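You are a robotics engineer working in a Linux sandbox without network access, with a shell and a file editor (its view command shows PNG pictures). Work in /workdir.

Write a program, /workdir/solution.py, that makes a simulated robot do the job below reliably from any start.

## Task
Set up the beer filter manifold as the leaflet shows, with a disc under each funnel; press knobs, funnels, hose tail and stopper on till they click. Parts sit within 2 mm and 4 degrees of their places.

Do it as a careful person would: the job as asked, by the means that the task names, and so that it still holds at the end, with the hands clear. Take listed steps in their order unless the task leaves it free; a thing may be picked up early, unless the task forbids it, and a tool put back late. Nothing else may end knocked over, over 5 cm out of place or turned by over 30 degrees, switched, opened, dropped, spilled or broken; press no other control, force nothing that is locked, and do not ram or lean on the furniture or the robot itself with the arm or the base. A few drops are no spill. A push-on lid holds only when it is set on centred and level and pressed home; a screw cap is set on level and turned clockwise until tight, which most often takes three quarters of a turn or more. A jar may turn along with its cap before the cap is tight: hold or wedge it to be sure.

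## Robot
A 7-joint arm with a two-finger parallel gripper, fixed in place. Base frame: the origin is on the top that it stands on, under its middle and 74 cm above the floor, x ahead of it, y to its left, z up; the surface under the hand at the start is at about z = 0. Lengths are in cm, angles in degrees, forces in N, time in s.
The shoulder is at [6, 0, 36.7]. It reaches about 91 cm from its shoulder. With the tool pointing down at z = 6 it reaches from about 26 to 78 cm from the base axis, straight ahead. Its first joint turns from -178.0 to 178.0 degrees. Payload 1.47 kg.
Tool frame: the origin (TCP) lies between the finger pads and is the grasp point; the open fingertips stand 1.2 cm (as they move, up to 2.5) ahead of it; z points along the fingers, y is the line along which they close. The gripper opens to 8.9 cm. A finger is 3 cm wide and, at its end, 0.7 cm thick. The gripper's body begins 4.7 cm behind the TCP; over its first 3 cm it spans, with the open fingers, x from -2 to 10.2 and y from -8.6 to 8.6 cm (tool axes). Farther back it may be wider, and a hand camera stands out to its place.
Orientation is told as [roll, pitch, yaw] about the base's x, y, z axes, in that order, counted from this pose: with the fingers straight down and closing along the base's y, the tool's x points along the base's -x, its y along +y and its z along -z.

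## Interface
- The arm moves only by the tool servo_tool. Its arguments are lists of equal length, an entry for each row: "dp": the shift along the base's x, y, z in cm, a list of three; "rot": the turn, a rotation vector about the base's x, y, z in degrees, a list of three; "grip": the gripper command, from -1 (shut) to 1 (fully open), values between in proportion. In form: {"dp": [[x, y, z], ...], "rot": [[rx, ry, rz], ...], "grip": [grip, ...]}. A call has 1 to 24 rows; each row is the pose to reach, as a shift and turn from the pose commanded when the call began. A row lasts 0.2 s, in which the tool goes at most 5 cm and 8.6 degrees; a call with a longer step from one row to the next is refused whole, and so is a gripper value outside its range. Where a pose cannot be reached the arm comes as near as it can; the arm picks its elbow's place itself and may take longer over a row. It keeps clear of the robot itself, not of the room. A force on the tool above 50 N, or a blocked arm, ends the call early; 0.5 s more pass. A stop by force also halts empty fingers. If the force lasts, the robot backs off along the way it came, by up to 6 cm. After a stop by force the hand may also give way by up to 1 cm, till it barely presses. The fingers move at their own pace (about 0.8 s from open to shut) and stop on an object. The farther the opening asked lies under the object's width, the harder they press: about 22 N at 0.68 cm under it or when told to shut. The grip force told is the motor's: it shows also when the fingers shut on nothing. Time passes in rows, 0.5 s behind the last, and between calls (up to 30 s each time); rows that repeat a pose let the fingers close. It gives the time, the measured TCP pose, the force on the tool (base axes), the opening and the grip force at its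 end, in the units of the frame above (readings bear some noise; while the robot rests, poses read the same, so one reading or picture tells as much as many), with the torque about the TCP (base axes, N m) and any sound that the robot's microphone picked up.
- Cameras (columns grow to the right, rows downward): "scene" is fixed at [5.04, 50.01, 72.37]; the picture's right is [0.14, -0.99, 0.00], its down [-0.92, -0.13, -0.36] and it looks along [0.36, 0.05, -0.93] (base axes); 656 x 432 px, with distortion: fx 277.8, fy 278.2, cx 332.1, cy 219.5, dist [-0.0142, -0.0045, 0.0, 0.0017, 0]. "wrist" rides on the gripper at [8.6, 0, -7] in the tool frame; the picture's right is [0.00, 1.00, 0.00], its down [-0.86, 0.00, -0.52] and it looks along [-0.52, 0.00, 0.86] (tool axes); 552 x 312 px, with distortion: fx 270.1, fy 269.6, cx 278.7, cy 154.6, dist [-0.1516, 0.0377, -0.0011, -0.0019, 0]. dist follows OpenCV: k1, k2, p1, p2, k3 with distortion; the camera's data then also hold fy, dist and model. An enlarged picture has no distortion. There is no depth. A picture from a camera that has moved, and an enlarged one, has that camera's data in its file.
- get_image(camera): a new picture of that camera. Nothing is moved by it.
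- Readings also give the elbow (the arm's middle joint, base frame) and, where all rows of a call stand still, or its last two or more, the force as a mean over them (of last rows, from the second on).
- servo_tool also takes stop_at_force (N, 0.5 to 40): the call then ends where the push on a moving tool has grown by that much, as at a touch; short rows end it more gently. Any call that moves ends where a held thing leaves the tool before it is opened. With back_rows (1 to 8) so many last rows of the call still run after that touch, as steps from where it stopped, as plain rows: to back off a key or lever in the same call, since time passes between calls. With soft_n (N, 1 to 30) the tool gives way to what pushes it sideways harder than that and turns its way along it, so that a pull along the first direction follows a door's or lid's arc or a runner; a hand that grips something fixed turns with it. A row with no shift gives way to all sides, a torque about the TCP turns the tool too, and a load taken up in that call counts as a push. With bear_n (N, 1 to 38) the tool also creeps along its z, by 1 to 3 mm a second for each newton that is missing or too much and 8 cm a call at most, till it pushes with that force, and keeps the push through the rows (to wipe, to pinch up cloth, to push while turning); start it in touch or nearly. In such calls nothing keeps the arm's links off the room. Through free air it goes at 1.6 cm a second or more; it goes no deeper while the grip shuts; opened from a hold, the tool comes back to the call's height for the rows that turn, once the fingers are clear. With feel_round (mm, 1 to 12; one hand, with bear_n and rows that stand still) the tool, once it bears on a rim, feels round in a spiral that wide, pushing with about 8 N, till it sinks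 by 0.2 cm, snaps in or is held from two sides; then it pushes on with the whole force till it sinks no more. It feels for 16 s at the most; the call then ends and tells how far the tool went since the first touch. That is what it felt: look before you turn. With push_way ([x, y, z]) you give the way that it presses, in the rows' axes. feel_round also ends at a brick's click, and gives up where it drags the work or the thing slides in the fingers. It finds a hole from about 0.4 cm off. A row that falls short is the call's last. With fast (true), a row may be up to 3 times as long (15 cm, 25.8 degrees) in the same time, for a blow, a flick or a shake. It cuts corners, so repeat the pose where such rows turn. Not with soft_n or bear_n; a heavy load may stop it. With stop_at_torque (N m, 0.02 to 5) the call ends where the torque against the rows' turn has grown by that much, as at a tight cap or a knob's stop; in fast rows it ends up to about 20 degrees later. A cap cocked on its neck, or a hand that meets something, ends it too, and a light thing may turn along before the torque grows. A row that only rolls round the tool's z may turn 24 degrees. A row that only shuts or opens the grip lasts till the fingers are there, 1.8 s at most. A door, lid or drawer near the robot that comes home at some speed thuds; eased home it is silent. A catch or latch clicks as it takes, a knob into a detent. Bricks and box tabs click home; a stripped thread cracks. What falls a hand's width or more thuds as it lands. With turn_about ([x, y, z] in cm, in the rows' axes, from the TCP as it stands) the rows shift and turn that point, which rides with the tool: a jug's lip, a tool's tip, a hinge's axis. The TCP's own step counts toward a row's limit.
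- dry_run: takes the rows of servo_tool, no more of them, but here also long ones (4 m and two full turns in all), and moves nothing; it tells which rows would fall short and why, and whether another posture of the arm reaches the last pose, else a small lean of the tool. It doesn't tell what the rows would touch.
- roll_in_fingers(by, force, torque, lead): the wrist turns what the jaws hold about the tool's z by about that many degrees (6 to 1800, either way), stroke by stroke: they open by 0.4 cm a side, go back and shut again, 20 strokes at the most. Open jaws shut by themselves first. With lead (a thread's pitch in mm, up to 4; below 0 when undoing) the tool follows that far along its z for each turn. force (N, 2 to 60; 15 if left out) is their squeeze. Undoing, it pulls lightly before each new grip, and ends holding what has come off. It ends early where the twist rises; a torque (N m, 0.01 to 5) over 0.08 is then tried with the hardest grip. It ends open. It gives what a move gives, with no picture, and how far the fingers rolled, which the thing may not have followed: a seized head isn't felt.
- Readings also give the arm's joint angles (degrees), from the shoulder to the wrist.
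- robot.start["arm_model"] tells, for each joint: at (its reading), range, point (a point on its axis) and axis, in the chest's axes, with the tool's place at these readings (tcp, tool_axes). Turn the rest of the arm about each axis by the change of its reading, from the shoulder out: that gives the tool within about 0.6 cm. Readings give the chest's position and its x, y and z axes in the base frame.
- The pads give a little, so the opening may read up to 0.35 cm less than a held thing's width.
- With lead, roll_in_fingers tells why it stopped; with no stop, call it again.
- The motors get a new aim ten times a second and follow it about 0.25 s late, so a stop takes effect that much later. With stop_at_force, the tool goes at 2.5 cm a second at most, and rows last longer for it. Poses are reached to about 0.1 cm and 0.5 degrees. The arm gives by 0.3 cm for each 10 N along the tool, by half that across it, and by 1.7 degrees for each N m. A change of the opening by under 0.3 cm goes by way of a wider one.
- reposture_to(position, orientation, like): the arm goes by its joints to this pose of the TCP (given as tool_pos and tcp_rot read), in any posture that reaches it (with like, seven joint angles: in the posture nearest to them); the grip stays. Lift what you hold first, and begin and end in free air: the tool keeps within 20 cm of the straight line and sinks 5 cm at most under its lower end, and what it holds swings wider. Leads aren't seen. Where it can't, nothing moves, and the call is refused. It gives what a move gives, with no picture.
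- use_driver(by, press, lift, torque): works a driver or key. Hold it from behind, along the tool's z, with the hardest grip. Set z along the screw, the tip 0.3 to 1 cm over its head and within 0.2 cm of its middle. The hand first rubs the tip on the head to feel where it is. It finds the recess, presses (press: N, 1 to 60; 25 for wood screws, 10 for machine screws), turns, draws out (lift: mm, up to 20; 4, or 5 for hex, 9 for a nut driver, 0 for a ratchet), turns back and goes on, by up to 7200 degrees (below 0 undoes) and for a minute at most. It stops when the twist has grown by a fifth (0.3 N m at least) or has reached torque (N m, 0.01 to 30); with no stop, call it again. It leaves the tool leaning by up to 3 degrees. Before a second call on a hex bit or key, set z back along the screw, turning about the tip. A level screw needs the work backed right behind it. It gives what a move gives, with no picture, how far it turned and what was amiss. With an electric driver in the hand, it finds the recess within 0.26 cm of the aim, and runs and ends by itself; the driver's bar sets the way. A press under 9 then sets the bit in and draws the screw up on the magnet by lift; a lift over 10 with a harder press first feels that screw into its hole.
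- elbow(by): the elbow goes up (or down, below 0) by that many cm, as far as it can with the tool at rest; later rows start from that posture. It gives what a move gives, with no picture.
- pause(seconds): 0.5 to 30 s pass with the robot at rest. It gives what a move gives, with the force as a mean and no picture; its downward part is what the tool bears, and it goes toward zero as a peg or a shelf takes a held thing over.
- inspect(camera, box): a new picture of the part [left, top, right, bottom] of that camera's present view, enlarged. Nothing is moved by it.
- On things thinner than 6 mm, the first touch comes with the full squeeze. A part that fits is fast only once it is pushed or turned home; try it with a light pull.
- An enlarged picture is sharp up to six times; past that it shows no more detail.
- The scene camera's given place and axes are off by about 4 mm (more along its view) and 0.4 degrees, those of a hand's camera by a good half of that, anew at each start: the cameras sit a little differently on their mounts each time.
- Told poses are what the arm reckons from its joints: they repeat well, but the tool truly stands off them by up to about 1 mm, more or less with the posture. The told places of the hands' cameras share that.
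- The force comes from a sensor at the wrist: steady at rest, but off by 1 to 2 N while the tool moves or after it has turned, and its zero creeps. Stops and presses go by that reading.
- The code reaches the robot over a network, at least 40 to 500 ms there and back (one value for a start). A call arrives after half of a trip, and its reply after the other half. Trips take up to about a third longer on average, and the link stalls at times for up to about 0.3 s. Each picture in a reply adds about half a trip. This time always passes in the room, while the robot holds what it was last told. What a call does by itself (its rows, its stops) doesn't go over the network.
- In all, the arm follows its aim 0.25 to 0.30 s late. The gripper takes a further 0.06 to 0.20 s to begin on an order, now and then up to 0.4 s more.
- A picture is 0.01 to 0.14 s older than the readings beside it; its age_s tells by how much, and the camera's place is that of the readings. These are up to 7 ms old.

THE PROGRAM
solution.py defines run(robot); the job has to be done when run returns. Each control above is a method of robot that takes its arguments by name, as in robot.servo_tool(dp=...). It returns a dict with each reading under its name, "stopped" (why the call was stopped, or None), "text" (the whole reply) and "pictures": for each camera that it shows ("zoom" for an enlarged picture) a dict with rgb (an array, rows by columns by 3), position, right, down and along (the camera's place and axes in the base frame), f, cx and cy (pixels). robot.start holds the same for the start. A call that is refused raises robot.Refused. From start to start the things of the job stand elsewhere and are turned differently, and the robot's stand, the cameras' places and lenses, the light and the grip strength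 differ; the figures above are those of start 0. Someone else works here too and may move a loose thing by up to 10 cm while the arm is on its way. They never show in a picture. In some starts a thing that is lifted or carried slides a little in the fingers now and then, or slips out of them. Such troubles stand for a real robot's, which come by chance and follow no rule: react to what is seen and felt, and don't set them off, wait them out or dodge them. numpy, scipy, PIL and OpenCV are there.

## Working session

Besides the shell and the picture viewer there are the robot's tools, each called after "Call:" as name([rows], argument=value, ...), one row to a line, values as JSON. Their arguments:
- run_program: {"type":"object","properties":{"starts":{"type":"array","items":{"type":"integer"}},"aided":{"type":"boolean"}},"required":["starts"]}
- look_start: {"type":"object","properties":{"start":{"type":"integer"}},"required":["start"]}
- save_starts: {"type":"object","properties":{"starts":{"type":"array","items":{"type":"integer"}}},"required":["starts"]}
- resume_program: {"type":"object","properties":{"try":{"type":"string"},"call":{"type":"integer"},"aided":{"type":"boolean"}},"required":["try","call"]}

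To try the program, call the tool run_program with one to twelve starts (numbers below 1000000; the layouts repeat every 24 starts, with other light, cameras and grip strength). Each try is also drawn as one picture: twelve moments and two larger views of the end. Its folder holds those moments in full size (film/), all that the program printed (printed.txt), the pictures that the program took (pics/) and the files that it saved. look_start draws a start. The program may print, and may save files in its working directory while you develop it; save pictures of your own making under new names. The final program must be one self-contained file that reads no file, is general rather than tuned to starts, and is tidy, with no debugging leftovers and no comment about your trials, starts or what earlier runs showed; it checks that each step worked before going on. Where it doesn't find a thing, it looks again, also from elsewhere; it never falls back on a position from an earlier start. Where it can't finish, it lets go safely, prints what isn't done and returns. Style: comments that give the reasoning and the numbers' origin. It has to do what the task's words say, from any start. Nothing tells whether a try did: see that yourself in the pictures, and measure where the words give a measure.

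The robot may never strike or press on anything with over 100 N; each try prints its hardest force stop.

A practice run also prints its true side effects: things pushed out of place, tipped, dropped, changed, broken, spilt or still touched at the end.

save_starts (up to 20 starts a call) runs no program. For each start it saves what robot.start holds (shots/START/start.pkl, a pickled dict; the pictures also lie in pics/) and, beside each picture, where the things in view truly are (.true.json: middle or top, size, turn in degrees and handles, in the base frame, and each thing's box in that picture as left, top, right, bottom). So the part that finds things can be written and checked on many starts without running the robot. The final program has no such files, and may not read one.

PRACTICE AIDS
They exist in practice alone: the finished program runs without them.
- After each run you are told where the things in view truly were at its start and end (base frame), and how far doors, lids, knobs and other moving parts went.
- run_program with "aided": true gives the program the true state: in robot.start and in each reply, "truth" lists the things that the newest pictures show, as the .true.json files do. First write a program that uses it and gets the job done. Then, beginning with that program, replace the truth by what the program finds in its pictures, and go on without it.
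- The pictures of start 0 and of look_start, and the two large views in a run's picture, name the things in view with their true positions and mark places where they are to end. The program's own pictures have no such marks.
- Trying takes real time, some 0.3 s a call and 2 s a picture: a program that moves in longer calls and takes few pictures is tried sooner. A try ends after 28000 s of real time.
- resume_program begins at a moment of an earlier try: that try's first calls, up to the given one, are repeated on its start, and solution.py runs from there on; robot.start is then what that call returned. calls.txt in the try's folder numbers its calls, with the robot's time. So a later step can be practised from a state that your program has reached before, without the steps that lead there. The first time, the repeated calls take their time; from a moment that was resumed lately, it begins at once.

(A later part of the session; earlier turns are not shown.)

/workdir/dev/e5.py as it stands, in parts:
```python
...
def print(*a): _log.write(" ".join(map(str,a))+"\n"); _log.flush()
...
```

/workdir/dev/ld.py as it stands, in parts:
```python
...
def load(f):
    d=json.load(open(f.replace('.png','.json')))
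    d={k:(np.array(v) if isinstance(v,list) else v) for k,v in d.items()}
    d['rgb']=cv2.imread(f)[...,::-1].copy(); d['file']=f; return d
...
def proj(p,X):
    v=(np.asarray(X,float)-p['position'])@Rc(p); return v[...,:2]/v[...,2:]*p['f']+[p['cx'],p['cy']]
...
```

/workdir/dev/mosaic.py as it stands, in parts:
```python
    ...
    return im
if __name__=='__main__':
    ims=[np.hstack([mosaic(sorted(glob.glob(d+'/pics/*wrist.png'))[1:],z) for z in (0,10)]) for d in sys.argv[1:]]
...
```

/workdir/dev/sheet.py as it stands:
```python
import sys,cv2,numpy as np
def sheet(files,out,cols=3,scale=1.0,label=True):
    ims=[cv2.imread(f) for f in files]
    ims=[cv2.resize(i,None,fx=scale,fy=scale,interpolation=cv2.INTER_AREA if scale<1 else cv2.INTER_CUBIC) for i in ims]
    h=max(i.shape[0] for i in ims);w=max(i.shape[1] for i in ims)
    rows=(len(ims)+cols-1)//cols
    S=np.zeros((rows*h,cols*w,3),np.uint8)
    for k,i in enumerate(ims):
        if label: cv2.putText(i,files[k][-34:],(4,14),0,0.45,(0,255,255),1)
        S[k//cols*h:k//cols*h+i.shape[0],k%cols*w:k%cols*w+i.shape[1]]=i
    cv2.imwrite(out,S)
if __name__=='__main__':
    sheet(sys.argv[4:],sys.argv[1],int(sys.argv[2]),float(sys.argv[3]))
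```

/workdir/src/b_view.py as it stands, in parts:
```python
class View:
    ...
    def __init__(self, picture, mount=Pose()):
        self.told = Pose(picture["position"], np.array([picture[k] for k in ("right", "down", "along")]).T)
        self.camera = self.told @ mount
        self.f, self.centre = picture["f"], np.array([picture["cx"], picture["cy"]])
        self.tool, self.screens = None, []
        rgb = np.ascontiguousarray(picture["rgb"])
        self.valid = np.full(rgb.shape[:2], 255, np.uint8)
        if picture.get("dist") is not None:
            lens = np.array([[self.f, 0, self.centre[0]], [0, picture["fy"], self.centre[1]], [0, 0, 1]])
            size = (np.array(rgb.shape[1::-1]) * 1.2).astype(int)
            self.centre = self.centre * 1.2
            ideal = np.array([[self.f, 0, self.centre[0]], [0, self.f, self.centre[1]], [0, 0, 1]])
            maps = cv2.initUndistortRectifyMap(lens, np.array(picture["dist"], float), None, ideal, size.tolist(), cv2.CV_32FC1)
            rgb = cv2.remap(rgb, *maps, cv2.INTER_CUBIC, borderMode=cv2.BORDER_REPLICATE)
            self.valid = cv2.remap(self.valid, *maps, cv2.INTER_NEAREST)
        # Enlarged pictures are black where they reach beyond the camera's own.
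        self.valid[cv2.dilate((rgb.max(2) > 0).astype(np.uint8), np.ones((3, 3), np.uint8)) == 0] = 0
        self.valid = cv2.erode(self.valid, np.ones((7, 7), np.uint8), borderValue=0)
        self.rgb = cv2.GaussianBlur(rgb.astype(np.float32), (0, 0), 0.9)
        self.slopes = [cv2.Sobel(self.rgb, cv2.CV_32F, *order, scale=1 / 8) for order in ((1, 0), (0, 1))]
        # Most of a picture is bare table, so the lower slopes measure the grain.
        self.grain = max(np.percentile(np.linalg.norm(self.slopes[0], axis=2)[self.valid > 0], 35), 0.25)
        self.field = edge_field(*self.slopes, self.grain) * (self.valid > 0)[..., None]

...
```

View /workdir/dev/s.png

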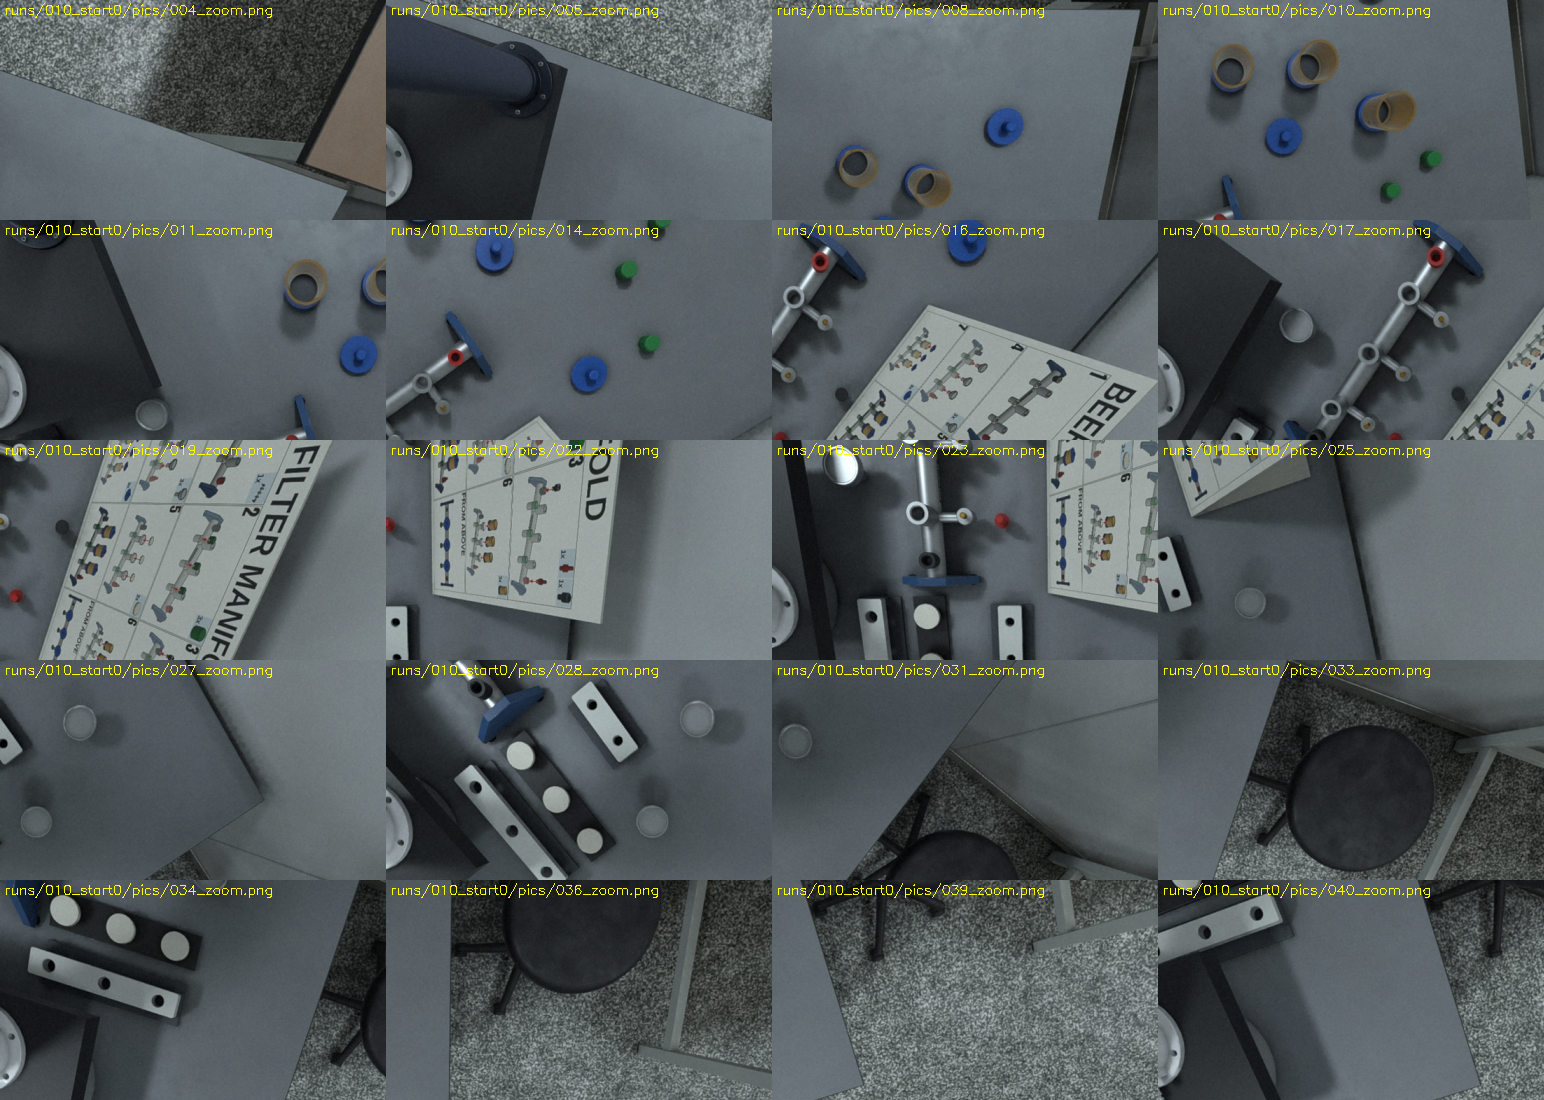

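Call:
run_program(starts=[1,2,3,4,5,6,7,8,9,10,11], aided=true)

```text
start 1: the program ran to its end; ended at 40 s after 35 calls; force stops 0; side effects: none; picture: runs/011_start1/film.png
truly, at the start (base frame, cm): filter manifold middle [30.2, 12.2, 4.1], turned -89.0 degrees; filter head middle [45.4, -0.4, 2.7], turned -52.0 degrees; sintered disc middle [30.8, -14.6, 2.1], turned -78.0 degrees; funnel lid middle [9.9, 25.6, 1.4], turned -154.0 degrees; filter head middle [20.1, -29.6, 3.2], turned -97.0 degrees; sintered disc middle [32.4, -22.4, 2.1], turned -78.0 degrees; funnel lid middle [13.0, 60.7, 1.4], turned 158.0 degrees; filter head middle [21.4, -37.4, 2.7], turned -79.0 degrees; sintered disc middle [34.1, -30.3, 2.1], turned -78.0 degrees; funnel lid middle [42.9, 38.8, 1.4], turned -84.0 degrees; filter funnel middle [36.8, 49.2, 3.4], turned 139.0 degrees; valve knob middle [22.2, 38.6, 1.0], turned 157.0 degrees; filter funnel middle [24.3, 47.3, 3.4], turned 143.0 degrees; valve knob middle [18.2, 20.4, 1.0], turned -19.0 degrees; filter funnel middle [30.1, 57.8, 3.4], turned 90.0 degrees; valve knob middle [47.0, 19.9, 1.0], turned 111.0 degrees
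truly, at the end (base frame, cm): filter manifold middle [30.2, 12.2, 4.1], turned -89.0 degrees; filter head middle [45.4, -0.4, 2.7], turned -52.0 degrees; sintered disc middle [30.8, -14.6, 2.1], turned -78.0 degrees; funnel lid middle [9.9, 25.6, 1.4], turned -154.0 degrees; filter head middle [20.1, -29.6, 3.2], turned -97.0 degrees; sintered disc middle [32.4, -22.4, 2.1], turned -78.0 degrees; funnel lid middle [13.0, 60.7, 1.4], turned 158.0 degrees; filter head middle [21.4, -37.4, 2.7], turned -79.0 degrees; sintered disc middle [34.1, -30.3, 2.1], turned -78.0 degrees; funnel lid middle [42.9, 38.8, 1.4], turned -84.0 degrees; filter funnel middle [36.8, 49.2, 3.4], turned 139.0 degrees; valve knob middle [22.2, 38.6, 1.0], turned 157.0 degrees; filter funnel middle [24.3, 47.3, 3.4], turned 143.0 degrees; valve knob middle [18.2, 20.4, 1.0], turned -19.0 degrees; filter funnel middle [30.1, 57.8, 3.4], turned 90.0 degrees; valve knob middle [47.0, 19.9, 1.0], turned 111.0 degrees

start 2: the program ran to its end; ended at 32 s after 35 calls; force stops 0; side effects: none; picture: runs/011_start2/film.png
truly, at the start (base frame, cm): filter manifold middle [29.5, 14.8, 4.1], turned -78.0 degrees; filter head middle [44.6, 5.4, 2.7], turned -7.0 degrees; sintered disc middle [32.0, -10.5, 2.1], turned -87.0 degrees; funnel lid middle [6.4, 28.3, 1.4], turned 16.0 degrees; filter head middle [22.7, -19.7, 3.7], turned -93.0 degrees; sintered disc middle [32.4, -18.5, 2.1], turned -87.0 degrees; funnel lid middle [45.0, 31.5, 1.4], turned 116.0 degrees; filter head middle [12.9, -30.0, 2.7], turned 11.0 degrees; sintered disc middle [32.9, -26.5, 2.1], turned -87.0 degrees; funnel lid middle [51.3, 40.7, 1.4], turned -104.0 degrees; filter funnel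 middle [29.1, 62.9, 3.4], turned 100.0 degrees; valve knob middle [44.5, 44.0, 1.0], turned -23.0 degrees; filter funnel middle [23.8, 51.6, 3.4], turned 115.0 degrees; valve knob middle [3.1, 56.3, 1.0], turned 125.0 degrees; filter funnel middle [10.7, 46.9, 3.4], turned 129.0 degrees; valve knob middle [35.9, 46.2, 1.0], turned 36.0 degrees
truly, at the end (base frame, cm): filter manifold middle [29.5, 14.8, 4.1], turned -78.0 degrees; filter head middle [44.6, 5.4, 2.7], turned -7.0 degrees; sintered disc middle [32.0, -10.5, 2.1], turned -87.0 degrees; funnel lid middle [6.4, 28.3, 1.4], turned 16.0 degrees; filter head middle [22.7, -19.7, 3.7], turned -93.0 degrees; sintered disc middle [32.4, -18.5, 2.1], turned -87.0 degrees; funnel lid middle [45.0, 31.5, 1.4], turned 116.0 degrees; filter head middle [12.9, -30.0, 2.7], turned 11.0 degrees; sintered disc middle [32.9, -26.5, 2.1], turned -87.0 degrees; funnel lid middle [51.3, 40.7, 1.4], turned -104.0 degrees; filter funnel middle [29.1, 62.9, 3.4], turned 100.0 degrees; valve knob middle [44.5, 44.0, 1.0], turned -23.0 degrees; filter funnel middle [23.8, 51.6, 3.4], turned 115.0 degrees; valve knob middle [3.1, 56.3, 1.0], turned 125.0 degrees; filter funnel middle [10.7, 46.9, 3.4], turned 129.0 degrees; valve knob middle [35.9, 46.2, 1.0], turned 36.0 degrees

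start 3: the program ran to its end; ended at 36 s after 34 calls; force stops 0; side effects: none; picture: runs/011_start3/film.png
truly, at the start (base frame, cm): filter manifold middle [31.3, -17.0, 4.1], turned -90.0 degrees; filter head middle [23.1, -41.5, 1.9], turned -104.0 degrees; sintered disc middle [33.4, -41.1, 2.1], turned -90.0 degrees; funnel lid middle [39.5, 12.8, 1.4], turned -14.0 degrees; filter head middle [27.2, -69.5, 2.7], turned -145.0 degrees; sintered disc middle [33.4, -49.1, 2.1], turned -90.0 degrees; funnel lid middle [37.7, 26.7, 1.4], turned -104.0 degrees; filter head middle [18.5, -68.3, 2.7], turned -99.0 degrees; sintered disc middle [33.4, -57.1, 2.1], turned -90.0 degrees; funnel lid middle [48.9, 20.5, 1.4], turned 81.0 degrees; filter funnel middle [42.6, -11.1, 3.4], turned 98.0 degrees; valve knob middle [43.4, 5.1, 1.0], turned -13.0 degrees; filter funnel middle [50.0, 30.9, 3.4], turned -92.0 degrees; valve knob middle [20.7, -9.8, 1.0], turned 130.0 degrees; filter funnel middle [26.8, 15.6, 3.4], turned 121.0 degrees; valve knob middle [21.1, -2.5, 1.0], turned 134.0 degrees
truly, at the end (base frame, cm): filter manifold middle [31.3, -17.0, 4.1], turned -90.0 degrees; filter head middle [23.1, -41.5, 1.9], turned -104.0 degrees; sintered disc middle [33.4, -41.1, 2.1], turned -90.0 degrees; funnel lid middle [39.5, 12.8, 1.4], turned -14.0 degrees; filter head middle [27.2, -69.5, 2.7], turned -145.0 degrees; sintered disc middle [33.4, -49.1, 2.1], turned -90.0 degrees; funnel lid middle [37.7, 26.7, 1.4], turned -104.0 degrees; filter head middle [18.5, -68.3, 2.7], turned -99.0 degrees; sintered disc middle [33.4, -57.1, 2.1], turned -90.0 degrees; funnel lid middle [48.9, 20.5, 1.4], turned 81.0 degrees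; filter funnel middle [42.6, -11.1, 3.4], turned 98.0 degrees; valve knob middle [43.4, 5.1, 1.0], turned -13.0 degrees; filter funnel middle [50.0, 30.9, 3.4], turned -92.0 degrees; valve knob middle [20.7, -9.8, 1.0], turned 130.0 degrees; filter funnel middle [26.8, 15.6, 3.4], turned 121.0 degrees; valve knob middle [21.1, -2.5, 1.0], turned 134.0 degrees

start 4: the program ran to its end; ended at 35 s after 36 calls; force stops 0; side effects: none; picture: runs/011_start4/film.png
truly, at the start (base frame, cm): filter manifold middle [28.9, 12.0, 4.1], turned -84.0 degrees; filter head middle [27.3, -13.3, 2.0], turned 80.0 degrees; sintered disc middle [33.1, -14.8, 2.1], turned -84.0 degrees; funnel lid middle [25.5, 41.4, 1.4], turned 143.0 degrees; filter head middle [9.9, -25.2, 2.7], turned -88.0 degrees; sintered disc middle [33.9, -22.7, 2.1], turned -84.0 degrees; funnel lid middle [51.1, 42.6, 1.4], turned -26.0 degrees; filter head middle [39.1, -43.3, 2.7], turned 26.0 degrees; sintered disc middle [34.7, -30.7, 2.1], turned -84.0 degrees; funnel lid middle [37.9, 63.5, 1.4], turned 116.0 degrees; filter funnel middle [12.3, 36.6, 3.4], turned -21.0 degrees; valve knob middle [42.7, 31.6, 1.0], turned -17.0 degrees; filter funnel middle [1.1, 36.5, 3.4], turned 94.0 degrees; valve knob middle [34.5, 45.4, 1.0], turned 104.0 degrees; filter funnel middle [11.4, 58.4, 3.4], turned 75.0 degrees; valve knob middle [41.3, 20.0, 1.0], turned 72.0 degrees
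truly, at the end (base frame, cm): filter manifold middle [28.9, 12.0, 4.1], turned -84.0 degrees; filter head middle [27.3, -13.3, 2.0], turned 80.0 degrees; sintered disc middle [33.1, -14.8, 2.1], turned -84.0 degrees; funnel lid middle [25.5, 41.4, 1.4], turned 143.0 degrees; filter head middle [9.9, -25.2, 2.7], turned -88.0 degrees; sintered disc middle [33.9, -22.7, 2.1], turned -84.0 degrees; funnel lid middle [51.1, 42.6, 1.4], turned -26.0 degrees; filter head middle [39.1, -43.3, 2.7], turned 26.0 degrees; sintered disc middle [34.7, -30.7, 2.1], turned -84.0 degrees; funnel lid middle [37.9, 63.5, 1.4], turned 116.0 degrees; filter funnel middle [12.3, 36.6, 3.4], turned -21.0 degrees; valve knob middle [42.7, 31.6, 1.0], turned -17.0 degrees; filter funnel middle [1.1, 36.5, 3.4], turned 94.0 degrees; valve knob middle [34.5, 45.4, 1.0], turned 104.0 degrees; filter funnel middle [11.4, 58.4, 3.4], turned 75.0 degrees; valve knob middle [41.3, 20.0, 1.0], turned 72.0 degrees

start 5: the program ran to its end; ended at 25 s after 34 calls; force stops 0; side effects: none; picture: runs/011_start5/film.png
truly, at the start (base frame, cm): filter manifold middle [32.7, 2.7, 4.1], turned -87.0 degrees; filter head middle [55.0, -28.6, 2.7], turned -159.0 degrees; sintered disc middle [33.7, -23.0, 2.1], turned -90.0 degrees; funnel lid middle [13.7, 39.3, 1.4], turned 99.0 degrees; filter head middle [13.3, -34.8, 2.7], turned -142.0 degrees; sintered disc middle [33.7, -31.0, 2.1], turned -90.0 degrees; funnel lid middle [46.2, 18.4, 1.4], turned 139.0 degrees; filter head middle [16.0, -51.6, 2.7], turned 83.0 degrees; sintered disc middle [33.7, -39.0, 2.1], turned -90.0 degrees; funnel lid middle [42.0, 29.1, 1.4], turned -108.0 degrees; filter funnel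 middle [29.2, 39.6, 3.4], turned -126.0 degrees; valve knob middle [35.2, 53.8, 1.0], turned 87.0 degrees; filter funnel middle [10.4, 28.9, 3.4], turned -135.0 degrees; valve knob middle [34.2, 31.4, 1.0], turned 171.0 degrees; filter funnel middle [50.7, 45.3, 3.4], turned 29.0 degrees; valve knob middle [40.1, 44.1, 1.0], turned 14.0 degrees
truly, at the end (base frame, cm): filter manifold middle [32.7, 2.7, 4.1], turned -87.0 degrees; filter head middle [55.0, -28.6, 2.7], turned -159.0 degrees; sintered disc middle [33.7, -23.0, 2.1], turned -90.0 degrees; funnel lid middle [13.7, 39.3, 1.4], turned 99.0 degrees; filter head middle [13.3, -34.8, 2.7], turned -142.0 degrees; sintered disc middle [33.7, -31.0, 2.1], turned -90.0 degrees; funnel lid middle [46.2, 18.4, 1.4], turned 139.0 degrees; filter head middle [16.0, -51.6, 2.7], turned 83.0 degrees; sintered disc middle [33.7, -39.0, 2.1], turned -90.0 degrees; funnel lid middle [42.0, 29.1, 1.4], turned -108.0 degrees; filter funnel middle [29.2, 39.6, 3.4], turned -126.0 degrees; valve knob middle [35.2, 53.8, 1.0], turned 87.0 degrees; filter funnel middle [10.4, 28.9, 3.4], turned -135.0 degrees; valve knob middle [34.2, 31.4, 1.0], turned 171.0 degrees; filter funnel middle [50.7, 45.3, 3.4], turned 29.0 degrees; valve knob middle [40.1, 44.1, 1.0], turned 14.0 degrees

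start 6: the program ran to its end; ended at 35 s after 38 calls; force stops 0; side effects: none; picture: runs/011_start6/film.png
truly, at the start (base frame, cm): filter manifold middle [27.8, 7.2, 4.1], turned -87.0 degrees; filter head middle [26.0, -44.8, 2.7], turned -9.0 degrees; sintered disc middle [28.7, -18.0, 2.1], turned -90.0 degrees; funnel lid middle [40.9, 17.5, 1.4], turned 123.0 degrees; filter head middle [7.2, -28.0, 2.7], turned -114.0 degrees; sintered disc middle [28.7, -26.0, 2.1], turned -90.0 degrees; funnel lid middle [56.7, 47.3, 1.4], turned 142.0 degrees; filter head middle [50.2, -31.7, 2.7], turned -90.0 degrees; sintered disc middle [28.7, -34.0, 2.1], turned -90.0 degrees; funnel lid middle [19.6, 45.3, 1.4], turned -120.0 degrees; filter funnel middle [26.0, 33.3, 3.4], turned 0.0 degrees; valve knob middle [14.8, 26.5, 1.0], turned -36.0 degrees; filter funnel middle [5.3, 36.8, 3.4], turned -21.0 degrees; valve knob middle [45.4, 45.5, 1.0], turned -15.0 degrees; filter funnel middle [22.5, 56.8, 3.4], turned 65.0 degrees; valve knob middle [44.6, 37.4, 1.0], turned -152.0 degrees
truly, at the end (base frame, cm): filter manifold middle [27.8, 7.2, 4.1], turned -87.0 degrees; filter head middle [26.0, -44.8, 2.7], turned -9.0 degrees; sintered disc middle [28.7, -18.0, 2.1], turned -90.0 degrees; funnel lid middle [40.9, 17.5, 1.4], turned 123.0 degrees; filter head middle [7.2, -28.0, 2.7], turned -114.0 degrees; sintered disc middle [28.7, -26.0, 2.1], turned -90.0 degrees; funnel lid middle [56.7, 47.3, 1.4], turned 142.0 degrees; filter head middle [50.2, -31.7, 2.7], turned -90.0 degrees; sintered disc middle [28.7, -34.0, 2.1], turned -90.0 degrees; funnel lid middle [19.6, 45.3, 1.4], turned -120.0 degrees; filter funnel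 middle [26.0, 33.3, 3.4], turned 0.0 degrees; valve knob middle [14.8, 26.5, 1.0], turned -36.0 degrees; filter funnel middle [5.3, 36.8, 3.4], turned -21.0 degrees; valve knob middle [45.4, 45.5, 1.0], turned -15.0 degrees; filter funnel middle [22.5, 56.8, 3.4], turned 65.0 degrees; valve knob middle [44.6, 37.4, 1.0], turned -152.0 degrees

start 7: the program ran to its end; ended at 33 s after 35 calls; force stops 0; side effects: none; picture: runs/011_start7/film.png
truly, at the start (base frame, cm): filter manifold middle [24.9, 18.6, 4.1], turned -96.0 degrees; filter head middle [30.9, -39.8, 2.7], turned -124.0 degrees; sintered disc middle [31.0, -9.1, 2.1], turned -86.0 degrees; funnel lid middle [37.7, 50.1, 1.4], turned -162.0 degrees; filter head middle [44.6, -30.0, 2.7], turned 31.0 degrees; sintered disc middle [31.5, -17.0, 2.1], turned -86.0 degrees; funnel lid middle [45.3, 11.5, 1.4], turned -126.0 degrees; filter head middle [13.7, -31.6, 2.7], turned 93.0 degrees; sintered disc middle [32.1, -25.0, 2.1], turned -86.0 degrees; funnel lid middle [35.7, 67.2, 1.4], turned 85.0 degrees; filter funnel middle [27.7, 46.5, 3.4], turned -58.0 degrees; valve knob middle [44.6, 20.9, 1.0], turned 1.0 degrees; filter funnel middle [55.2, 42.7, 3.4], turned 136.0 degrees; valve knob middle [13.4, 53.3, 1.0], turned 153.0 degrees; filter funnel middle [55.7, 55.4, 3.4], turned 58.0 degrees; valve knob middle [37.6, 15.2, 1.0], turned 173.0 degrees
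truly, at the end (base frame, cm): filter manifold middle [24.9, 18.6, 4.1], turned -96.0 degrees; filter head middle [30.9, -39.8, 2.7], turned -124.0 degrees; sintered disc middle [31.0, -9.1, 2.1], turned -86.0 degrees; funnel lid middle [37.7, 50.1, 1.4], turned -162.0 degrees; filter head middle [44.6, -30.0, 2.7], turned 31.0 degrees; sintered disc middle [31.5, -17.0, 2.1], turned -86.0 degrees; funnel lid middle [45.3, 11.5, 1.4], turned -126.0 degrees; filter head middle [13.7, -31.6, 2.7], turned 93.0 degrees; sintered disc middle [32.1, -25.0, 2.1], turned -86.0 degrees; funnel lid middle [35.7, 67.2, 1.4], turned 85.0 degrees; filter funnel middle [27.7, 46.5, 3.4], turned -58.0 degrees; valve knob middle [44.6, 20.9, 1.0], turned 1.0 degrees; filter funnel middle [55.2, 42.7, 3.4], turned 136.0 degrees; valve knob middle [13.4, 53.3, 1.0], turned 153.0 degrees; filter funnel middle [55.7, 55.4, 3.4], turned 58.0 degrees; valve knob middle [37.6, 15.2, 1.0], turned 173.0 degrees

start 8: the program ran to its end; ended at 29 s after 36 calls; force stops 0; side effects: none; picture: runs/011_start8/film.png
truly, at the start (base frame, cm): filter manifold middle [43.7, 1.5, 4.1], turned 90.0 degrees; filter head middle [15.2, -30.8, 2.7], turned -97.0 degrees; sintered disc middle [34.7, -25.5, 2.1], turned -90.0 degrees; funnel lid middle [19.3, 20.8, 1.4], turned -100.0 degrees; filter head middle [28.3, -5.7, 2.7], turned -26.0 degrees; sintered disc middle [34.7, -33.5, 2.1], turned -90.0 degrees; funnel lid middle [44.6, 36.4, 1.4], turned 168.0 degrees; filter head middle [46.9, -39.2, 2.7], turned -47.0 degrees; sintered disc middle [34.7, -41.5, 2.1], turned -90.0 degrees; funnel lid middle [-1.4, 31.5, 1.4], turned -13.0 degrees; filter funnel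 middle [31.6, 56.4, 3.4], turned 137.0 degrees; valve knob middle [44.4, 28.6, 1.0], turned 129.0 degrees; filter funnel middle [29.0, 45.3, 3.4], turned 9.0 degrees; valve knob middle [44.1, 51.4, 1.0], turned -65.0 degrees; filter funnel middle [13.3, 51.0, 3.4], turned 11.0 degrees; valve knob middle [30.4, 23.3, 1.0], turned -30.0 degrees
truly, at the end (base frame, cm): filter manifold middle [43.7, 1.5, 4.1], turned 90.0 degrees; filter head middle [15.2, -30.8, 2.7], turned -97.0 degrees; sintered disc middle [34.7, -25.5, 2.1], turned -90.0 degrees; funnel lid middle [19.3, 20.8, 1.4], turned -100.0 degrees; filter head middle [28.3, -5.7, 2.7], turned -26.0 degrees; sintered disc middle [34.7, -33.5, 2.1], turned -90.0 degrees; funnel lid middle [44.6, 36.4, 1.4], turned 168.0 degrees; filter head middle [46.9, -39.2, 2.7], turned -47.0 degrees; sintered disc middle [34.7, -41.5, 2.1], turned -90.0 degrees; funnel lid middle [-1.4, 31.5, 1.4], turned -13.0 degrees; filter funnel middle [31.6, 56.4, 3.4], turned 137.0 degrees; valve knob middle [44.4, 28.6, 1.0], turned 129.0 degrees; filter funnel middle [29.0, 45.3, 3.4], turned 9.0 degrees; valve knob middle [44.1, 51.4, 1.0], turned -65.0 degrees; filter funnel middle [13.3, 51.0, 3.4], turned 11.0 degrees; valve knob middle [30.4, 23.3, 1.0], turned -30.0 degrees

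start 9: the program ran to its end; ended at 24 s after 34 calls; force stops 0; side effects: none; picture: runs/011_start9/film.png
truly, at the start (base frame, cm): filter manifold middle [28.7, 16.9, 4.1], turned -87.0 degrees; filter head middle [36.4, -37.0, 2.7], turned 126.0 degrees; sintered disc middle [31.2, -11.6, 2.1], turned -92.0 degrees; funnel lid middle [50.9, 46.0, 1.4], turned 167.0 degrees; filter head middle [8.1, -28.2, 2.7], turned 95.0 degrees; sintered disc middle [30.9, -19.6, 2.1], turned -92.0 degrees; funnel lid middle [44.1, 20.8, 1.4], turned 112.0 degrees; filter head middle [55.8, -18.1, 2.7], turned -82.0 degrees; sintered disc middle [30.6, -27.5, 2.1], turned -92.0 degrees; funnel lid middle [36.9, 62.6, 1.4], turned 131.0 degrees; filter funnel middle [35.1, 44.9, 3.4], turned 139.0 degrees; valve knob middle [48.9, 36.8, 1.0], turned 172.0 degrees; filter funnel middle [9.2, 39.3, 3.4], turned -39.0 degrees; valve knob middle [34.9, 54.1, 1.0], turned 157.0 degrees; filter funnel middle [14.9, 60.0, 3.4], turned 19.0 degrees; valve knob middle [39.5, 30.6, 1.0], turned -112.0 degrees
truly, at the end (base frame, cm): filter manifold middle [28.7, 16.9, 4.1], turned -87.0 degrees; filter head middle [36.4, -37.0, 2.7], turned 126.0 degrees; sintered disc middle [31.2, -11.6, 2.1], turned -92.0 degrees; funnel lid middle [50.9, 46.0, 1.4], turned 167.0 degrees; filter head middle [8.1, -28.2, 2.7], turned 95.0 degrees; sintered disc middle [30.9, -19.6, 2.1], turned -92.0 degrees; funnel lid middle [44.1, 20.8, 1.4], turned 112.0 degrees; filter head middle [55.8, -18.1, 2.7], turned -82.0 degrees; sintered disc middle [30.6, -27.5, 2.1], turned -92.0 degrees; funnel lid middle [36.9, 62.6, 1.4], turned 131.0 degrees; filter funnel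 middle [35.1, 44.9, 3.4], turned 139.0 degrees; valve knob middle [48.9, 36.8, 1.0], turned 172.0 degrees; filter funnel middle [9.2, 39.3, 3.4], turned -39.0 degrees; valve knob middle [34.9, 54.1, 1.0], turned 157.0 degrees; filter funnel middle [14.9, 60.0, 3.4], turned 19.0 degrees; valve knob middle [39.5, 30.6, 1.0], turned -112.0 degrees

start 10: the program ran to its end; ended at 28 s after 35 calls; force stops 0; side effects: none; picture: runs/011_start10/film.png
truly, at the start (base frame, cm): filter manifold middle [31.7, 2.4, 4.1], turned -91.0 degrees; filter head middle [44.9, -41.7, 2.7], turned -111.0 degrees; sintered disc middle [26.6, -24.7, 2.1], turned -74.0 degrees; funnel lid middle [24.8, 32.5, 1.4], turned -100.0 degrees; filter head middle [12.6, -26.1, 3.7], turned -64.0 degrees; sintered disc middle [28.9, -32.3, 2.1], turned -74.0 degrees; funnel lid middle [45.4, 18.7, 1.4], turned -127.0 degrees; filter head middle [11.9, -43.5, 2.7], turned -136.0 degrees; sintered disc middle [31.1, -40.0, 2.1], turned -74.0 degrees; funnel lid middle [35.4, 37.7, 1.4], turned -86.0 degrees; filter funnel middle [45.3, 6.5, 3.4], turned 21.0 degrees; valve knob middle [17.8, 30.6, 1.0], turned -109.0 degrees; filter funnel middle [18.9, 23.5, 3.4], turned -48.0 degrees; valve knob middle [23.9, 41.3, 1.0], turned -117.0 degrees; filter funnel middle [11.8, 47.7, 3.4], turned -142.0 degrees; valve knob middle [42.3, 44.5, 1.0], turned 175.0 degrees
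truly, at the end (base frame, cm): filter manifold middle [31.7, 2.4, 4.1], turned -91.0 degrees; filter head middle [44.9, -41.7, 2.7], turned -111.0 degrees; sintered disc middle [26.6, -24.7, 2.1], turned -74.0 degrees; funnel lid middle [24.8, 32.5, 1.4], turned -100.0 degrees; filter head middle [12.6, -26.1, 3.7], turned -64.0 degrees; sintered disc middle [28.9, -32.3, 2.1], turned -74.0 degrees; funnel lid middle [45.4, 18.7, 1.4], turned -127.0 degrees; filter head middle [11.9, -43.5, 2.7], turned -136.0 degrees; sintered disc middle [31.1, -40.0, 2.1], turned -74.0 degrees; funnel lid middle [35.4, 37.7, 1.4], turned -86.0 degrees; filter funnel middle [45.3, 6.5, 3.4], turned 21.0 degrees; valve knob middle [17.8, 30.6, 1.0], turned -109.0 degrees; filter funnel middle [18.9, 23.5, 3.4], turned -48.0 degrees; valve knob middle [23.9, 41.3, 1.0], turned -117.0 degrees; filter funnel middle [11.8, 47.7, 3.4], turned -142.0 degrees; valve knob middle [42.3, 44.5, 1.0], turned 175.0 degrees

start 11: the program ran to its end; ended at 28 s after 34 calls; force stops 0; side effects: none; picture: runs/011_start11/film.png
truly, at the start (base frame, cm): filter manifold middle [28.1, 16.4, 4.1], turned -95.0 degrees; filter head middle [43.4, -36.5, 2.7], turned -1.0 degrees; sintered disc middle [30.8, -13.4, 2.1], turned -84.0 degrees; funnel lid middle [23.5, 50.2, 1.4], turned 5.0 degrees; filter head middle [27.7, -41.6, 2.7], turned -141.0 degrees; sintered disc middle [31.6, -21.4, 2.1], turned -84.0 degrees; funnel lid middle [2.0, 24.4, 1.4], turned 130.0 degrees; filter head middle [14.3, -33.9, 2.7], turned 14.0 degrees; sintered disc middle [32.4, -29.3, 2.1], turned -84.0 degrees; funnel lid middle [14.7, 43.2, 1.4], turned 129.0 degrees;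 filter funnel middle [33.2, 48.7, 3.4], turned -33.0 degrees; valve knob middle [45.8, 53.6, 1.0], turned -128.0 degrees; filter funnel middle [4.3, 55.7, 3.4], turned -110.0 degrees; valve knob middle [44.7, 34.9, 1.0], turned 156.0 degrees; filter funnel middle [23.9, 60.4, 3.4], turned 66.0 degrees; valve knob middle [0.3, 43.5, 1.0], turned -107.0 degrees
truly, at the end (base frame, cm): filter manifold middle [28.1, 16.4, 4.1], turned -95.0 degrees; filter head middle [43.4, -36.5, 2.7], turned -1.0 degrees; sintered disc middle [30.8, -13.4, 2.1], turned -84.0 degrees; funnel lid middle [23.5, 50.2, 1.4], turned 5.0 degrees; filter head middle [27.7, -41.6, 2.7], turned -141.0 degrees; sintered disc middle [31.6, -21.4, 2.1], turned -84.0 degrees; funnel lid middle [2.0, 24.4, 1.4], turned 130.0 degrees; filter head middle [14.3, -33.9, 2.7], turned 14.0 degrees; sintered disc middle [32.4, -29.3, 2.1], turned -84.0 degrees; funnel lid middle [14.7, 43.2, 1.4], turned 129.0 degrees; filter funnel middle [33.2, 48.7, 3.4], turned -33.0 degrees; valve knob middle [45.8, 53.6, 1.0], turned -128.0 degrees; filter funnel middle [4.3, 55.7, 3.4], turned -110.0 degrees; valve knob middle [44.7, 34.9, 1.0], turned 156.0 degrees; filter funnel middle [23.9, 60.4, 3.4], turned 66.0 degrees; valve knob middle [0.3, 43.5, 1.0], turned -107.0 degrees
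```

```bash
cd /workdir; ls shots/3 shots/3/pics runs/011_start3 ; python - <<'E'
import json,glob
for f in sorted(glob.glob('shots/3/pics/*true.json')):
    d=json.load(open(f)); print(f,len(d)); print(str(d)[:700])
E
ls runs/011_start3/pics | grep true | head; python dev/sheet.py dev/s.png 4 0.7 runs/011_start3/pics/*_zoom.png
```

```text
runs/011_start3:
calls.txt
film
film.png
log.txt
pics
printed.txt
solution.py

shots/3:
pics
start.pkl

shots/3/pics:
000_scene.json
000_scene.png
000_scene.true.json
000_wrist.json
000_wrist.png
000_wrist.true.json
shots/3/pics/000_scene.true.json 2
{'time_s': 0.0, 'things': [{'name': 'filter manifold', 'centre': [31.3, -17.0, 4.1], 'size': [38.8, 12.4, 8.2], 'yaw': -90.0, 'tilt': 0, 'foot_top_z': [0.0, 8.2], 'box': [238, 128, 333, 253]}, {'name': 'filter head', 'centre': [23.1, -41.5, 1.9], 'size': [4.8, 4.8, 5.3], 'yaw': -104.0, 'tilt': 75, 'foot_top_z': [-2.0, 5.8], 'box': [280, 263, 305, 283]}, {'name': 'sintered disc', 'centre': [33.4, -41.1, 2.1], 'size': [4.0, 4.0, 0.6], 'yaw': -90.0, 'tilt': 0, 'foot_top_z': [1.8, 2.4], 'box': [320, 245, 336, 261]}, {'name': 'funnel lid', 'centre': [39.5, 12.8, 1.4], 'size': [5.8, 5.8, 2.8], 'yaw': -14.0, 'tilt': 0, 'foot_top_z': [0.0, 2.8], 'box': [258, 102, 276, 116]}, {'name': 'filter head', 
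shots/3/pics/000_wrist.true.json 2
{'time_s': 0.0, 'things': [{'name': 'filter manifold', 'centre': [31.3, -17.0, 4.1], 'size': [38.8, 12.4, 8.2], 'yaw': -90.0, 'tilt': 0, 'foot_top_z': [0.0, 8.2], 'box': [308, 206, 510, 276]}, {'name': 'filter head', 'centre': [23.1, -41.5, 1.9], 'size': [4.8, 4.8, 5.3], 'yaw': -104.0, 'tilt': 75, 'foot_top_z': [-2.0, 5.8], 'box': [264, 194, 293, 229]}, {'name': 'sintered disc', 'centre': [33.4, -41.1, 2.1], 'size': [4.0, 4.0, 0.6], 'yaw': -90.0, 'tilt': 0, 'foot_top_z': [1.8, 2.4], 'box': [274, 241, 295, 257]}, {'name': 'funnel lid', 'centre': [39.5, 12.8, 1.4], 'size': [5.8, 5.8, 2.8], 'yaw': -14.0, 'tilt': 0, 'foot_top_z': [0.0, 2.8], 'box': [503, 242, 528, 262]}, {'name': 'filter head', 
```

View /workdir/dev/s.png

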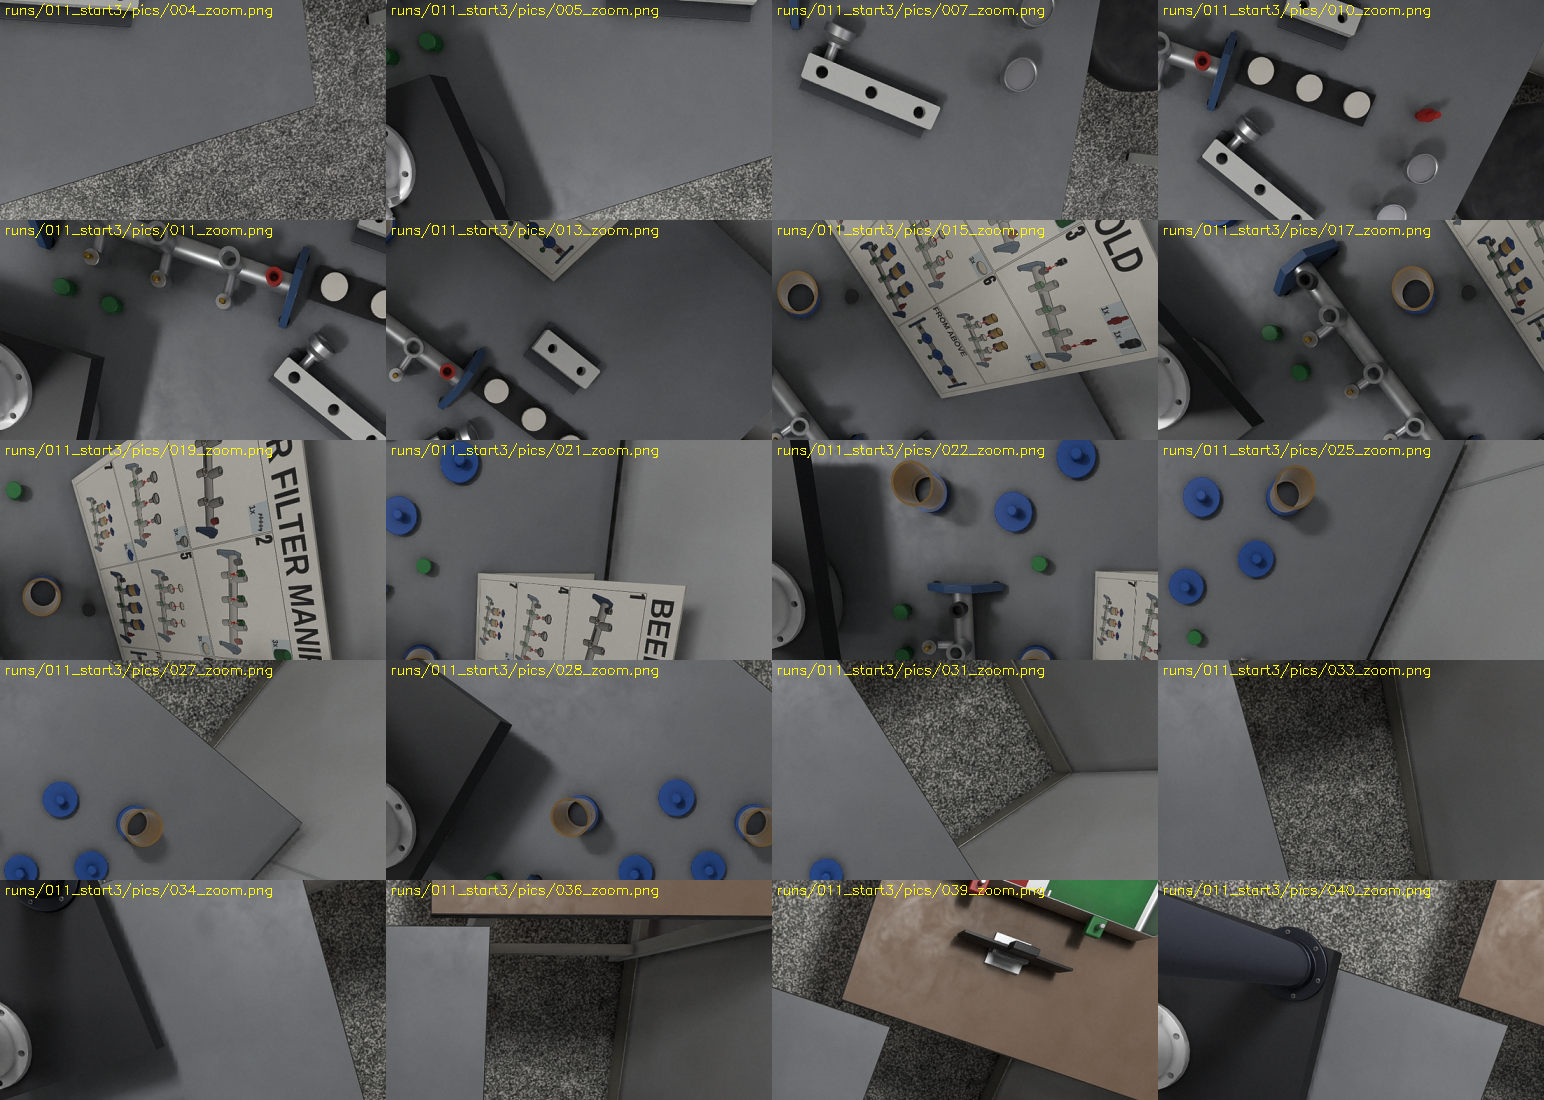

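```bash
cd /workdir; cat > dev/crop.py <<'E'
import sys,glob,cv2,numpy as np
sys.path.insert(0,'dev'); from ld import *
def crops(run,X,half=9,n=3,size=300):
    out=[]
    for f in sorted(glob.glob(run+'/pics/*_zoom.png')):
        p=load(f); u=proj(p,X); h,w=p['rgb'].shape[:2]
        d=(np.array(X)-p['position'])@p['along']
        m=min(u[0],u[1],w-u[0],h-u[1])
        if d>0 and m>20:
            r=half*p['f']/d
            M=np.array([[size/2/r,0,size/2-u[0]*size/2/r],[0,size/2/r,size/2-u[1]*size/2/r]])
            im=cv2.warpAffine(p['rgb'][...,::-1],M,(size,size),flags=cv2.INTER_CUBIC)
            im=np.clip(im*1.4,0,255).astype(np.uint8)
            cv2.putText(im,f[-26:],(2,12),0,0.4,(0,255,255),1); out.append((m,im))
    out.sort(key=lambda t:-t[0]); out=[o[1] for o in out[:n]]
    return out+[np.zeros((size,size,3),np.uint8)]*(n-len(out))
if __name__=='__main__':
    L=[('1',[20.1,-29.6,3.2]),('2',[22.7,-19.7,3.7]),('10',[12.6,-26.1,3.7]),('4',[27.3,-13.3,2])]
    rows=[np.vstack(crops('runs/011_start'+s,X,n=2,size=380)) for s,X in L]
    cv2.imwrite('dev/s.png',np.hstack(rows))
E
python dev/crop.py
```

```text
(no output)
```

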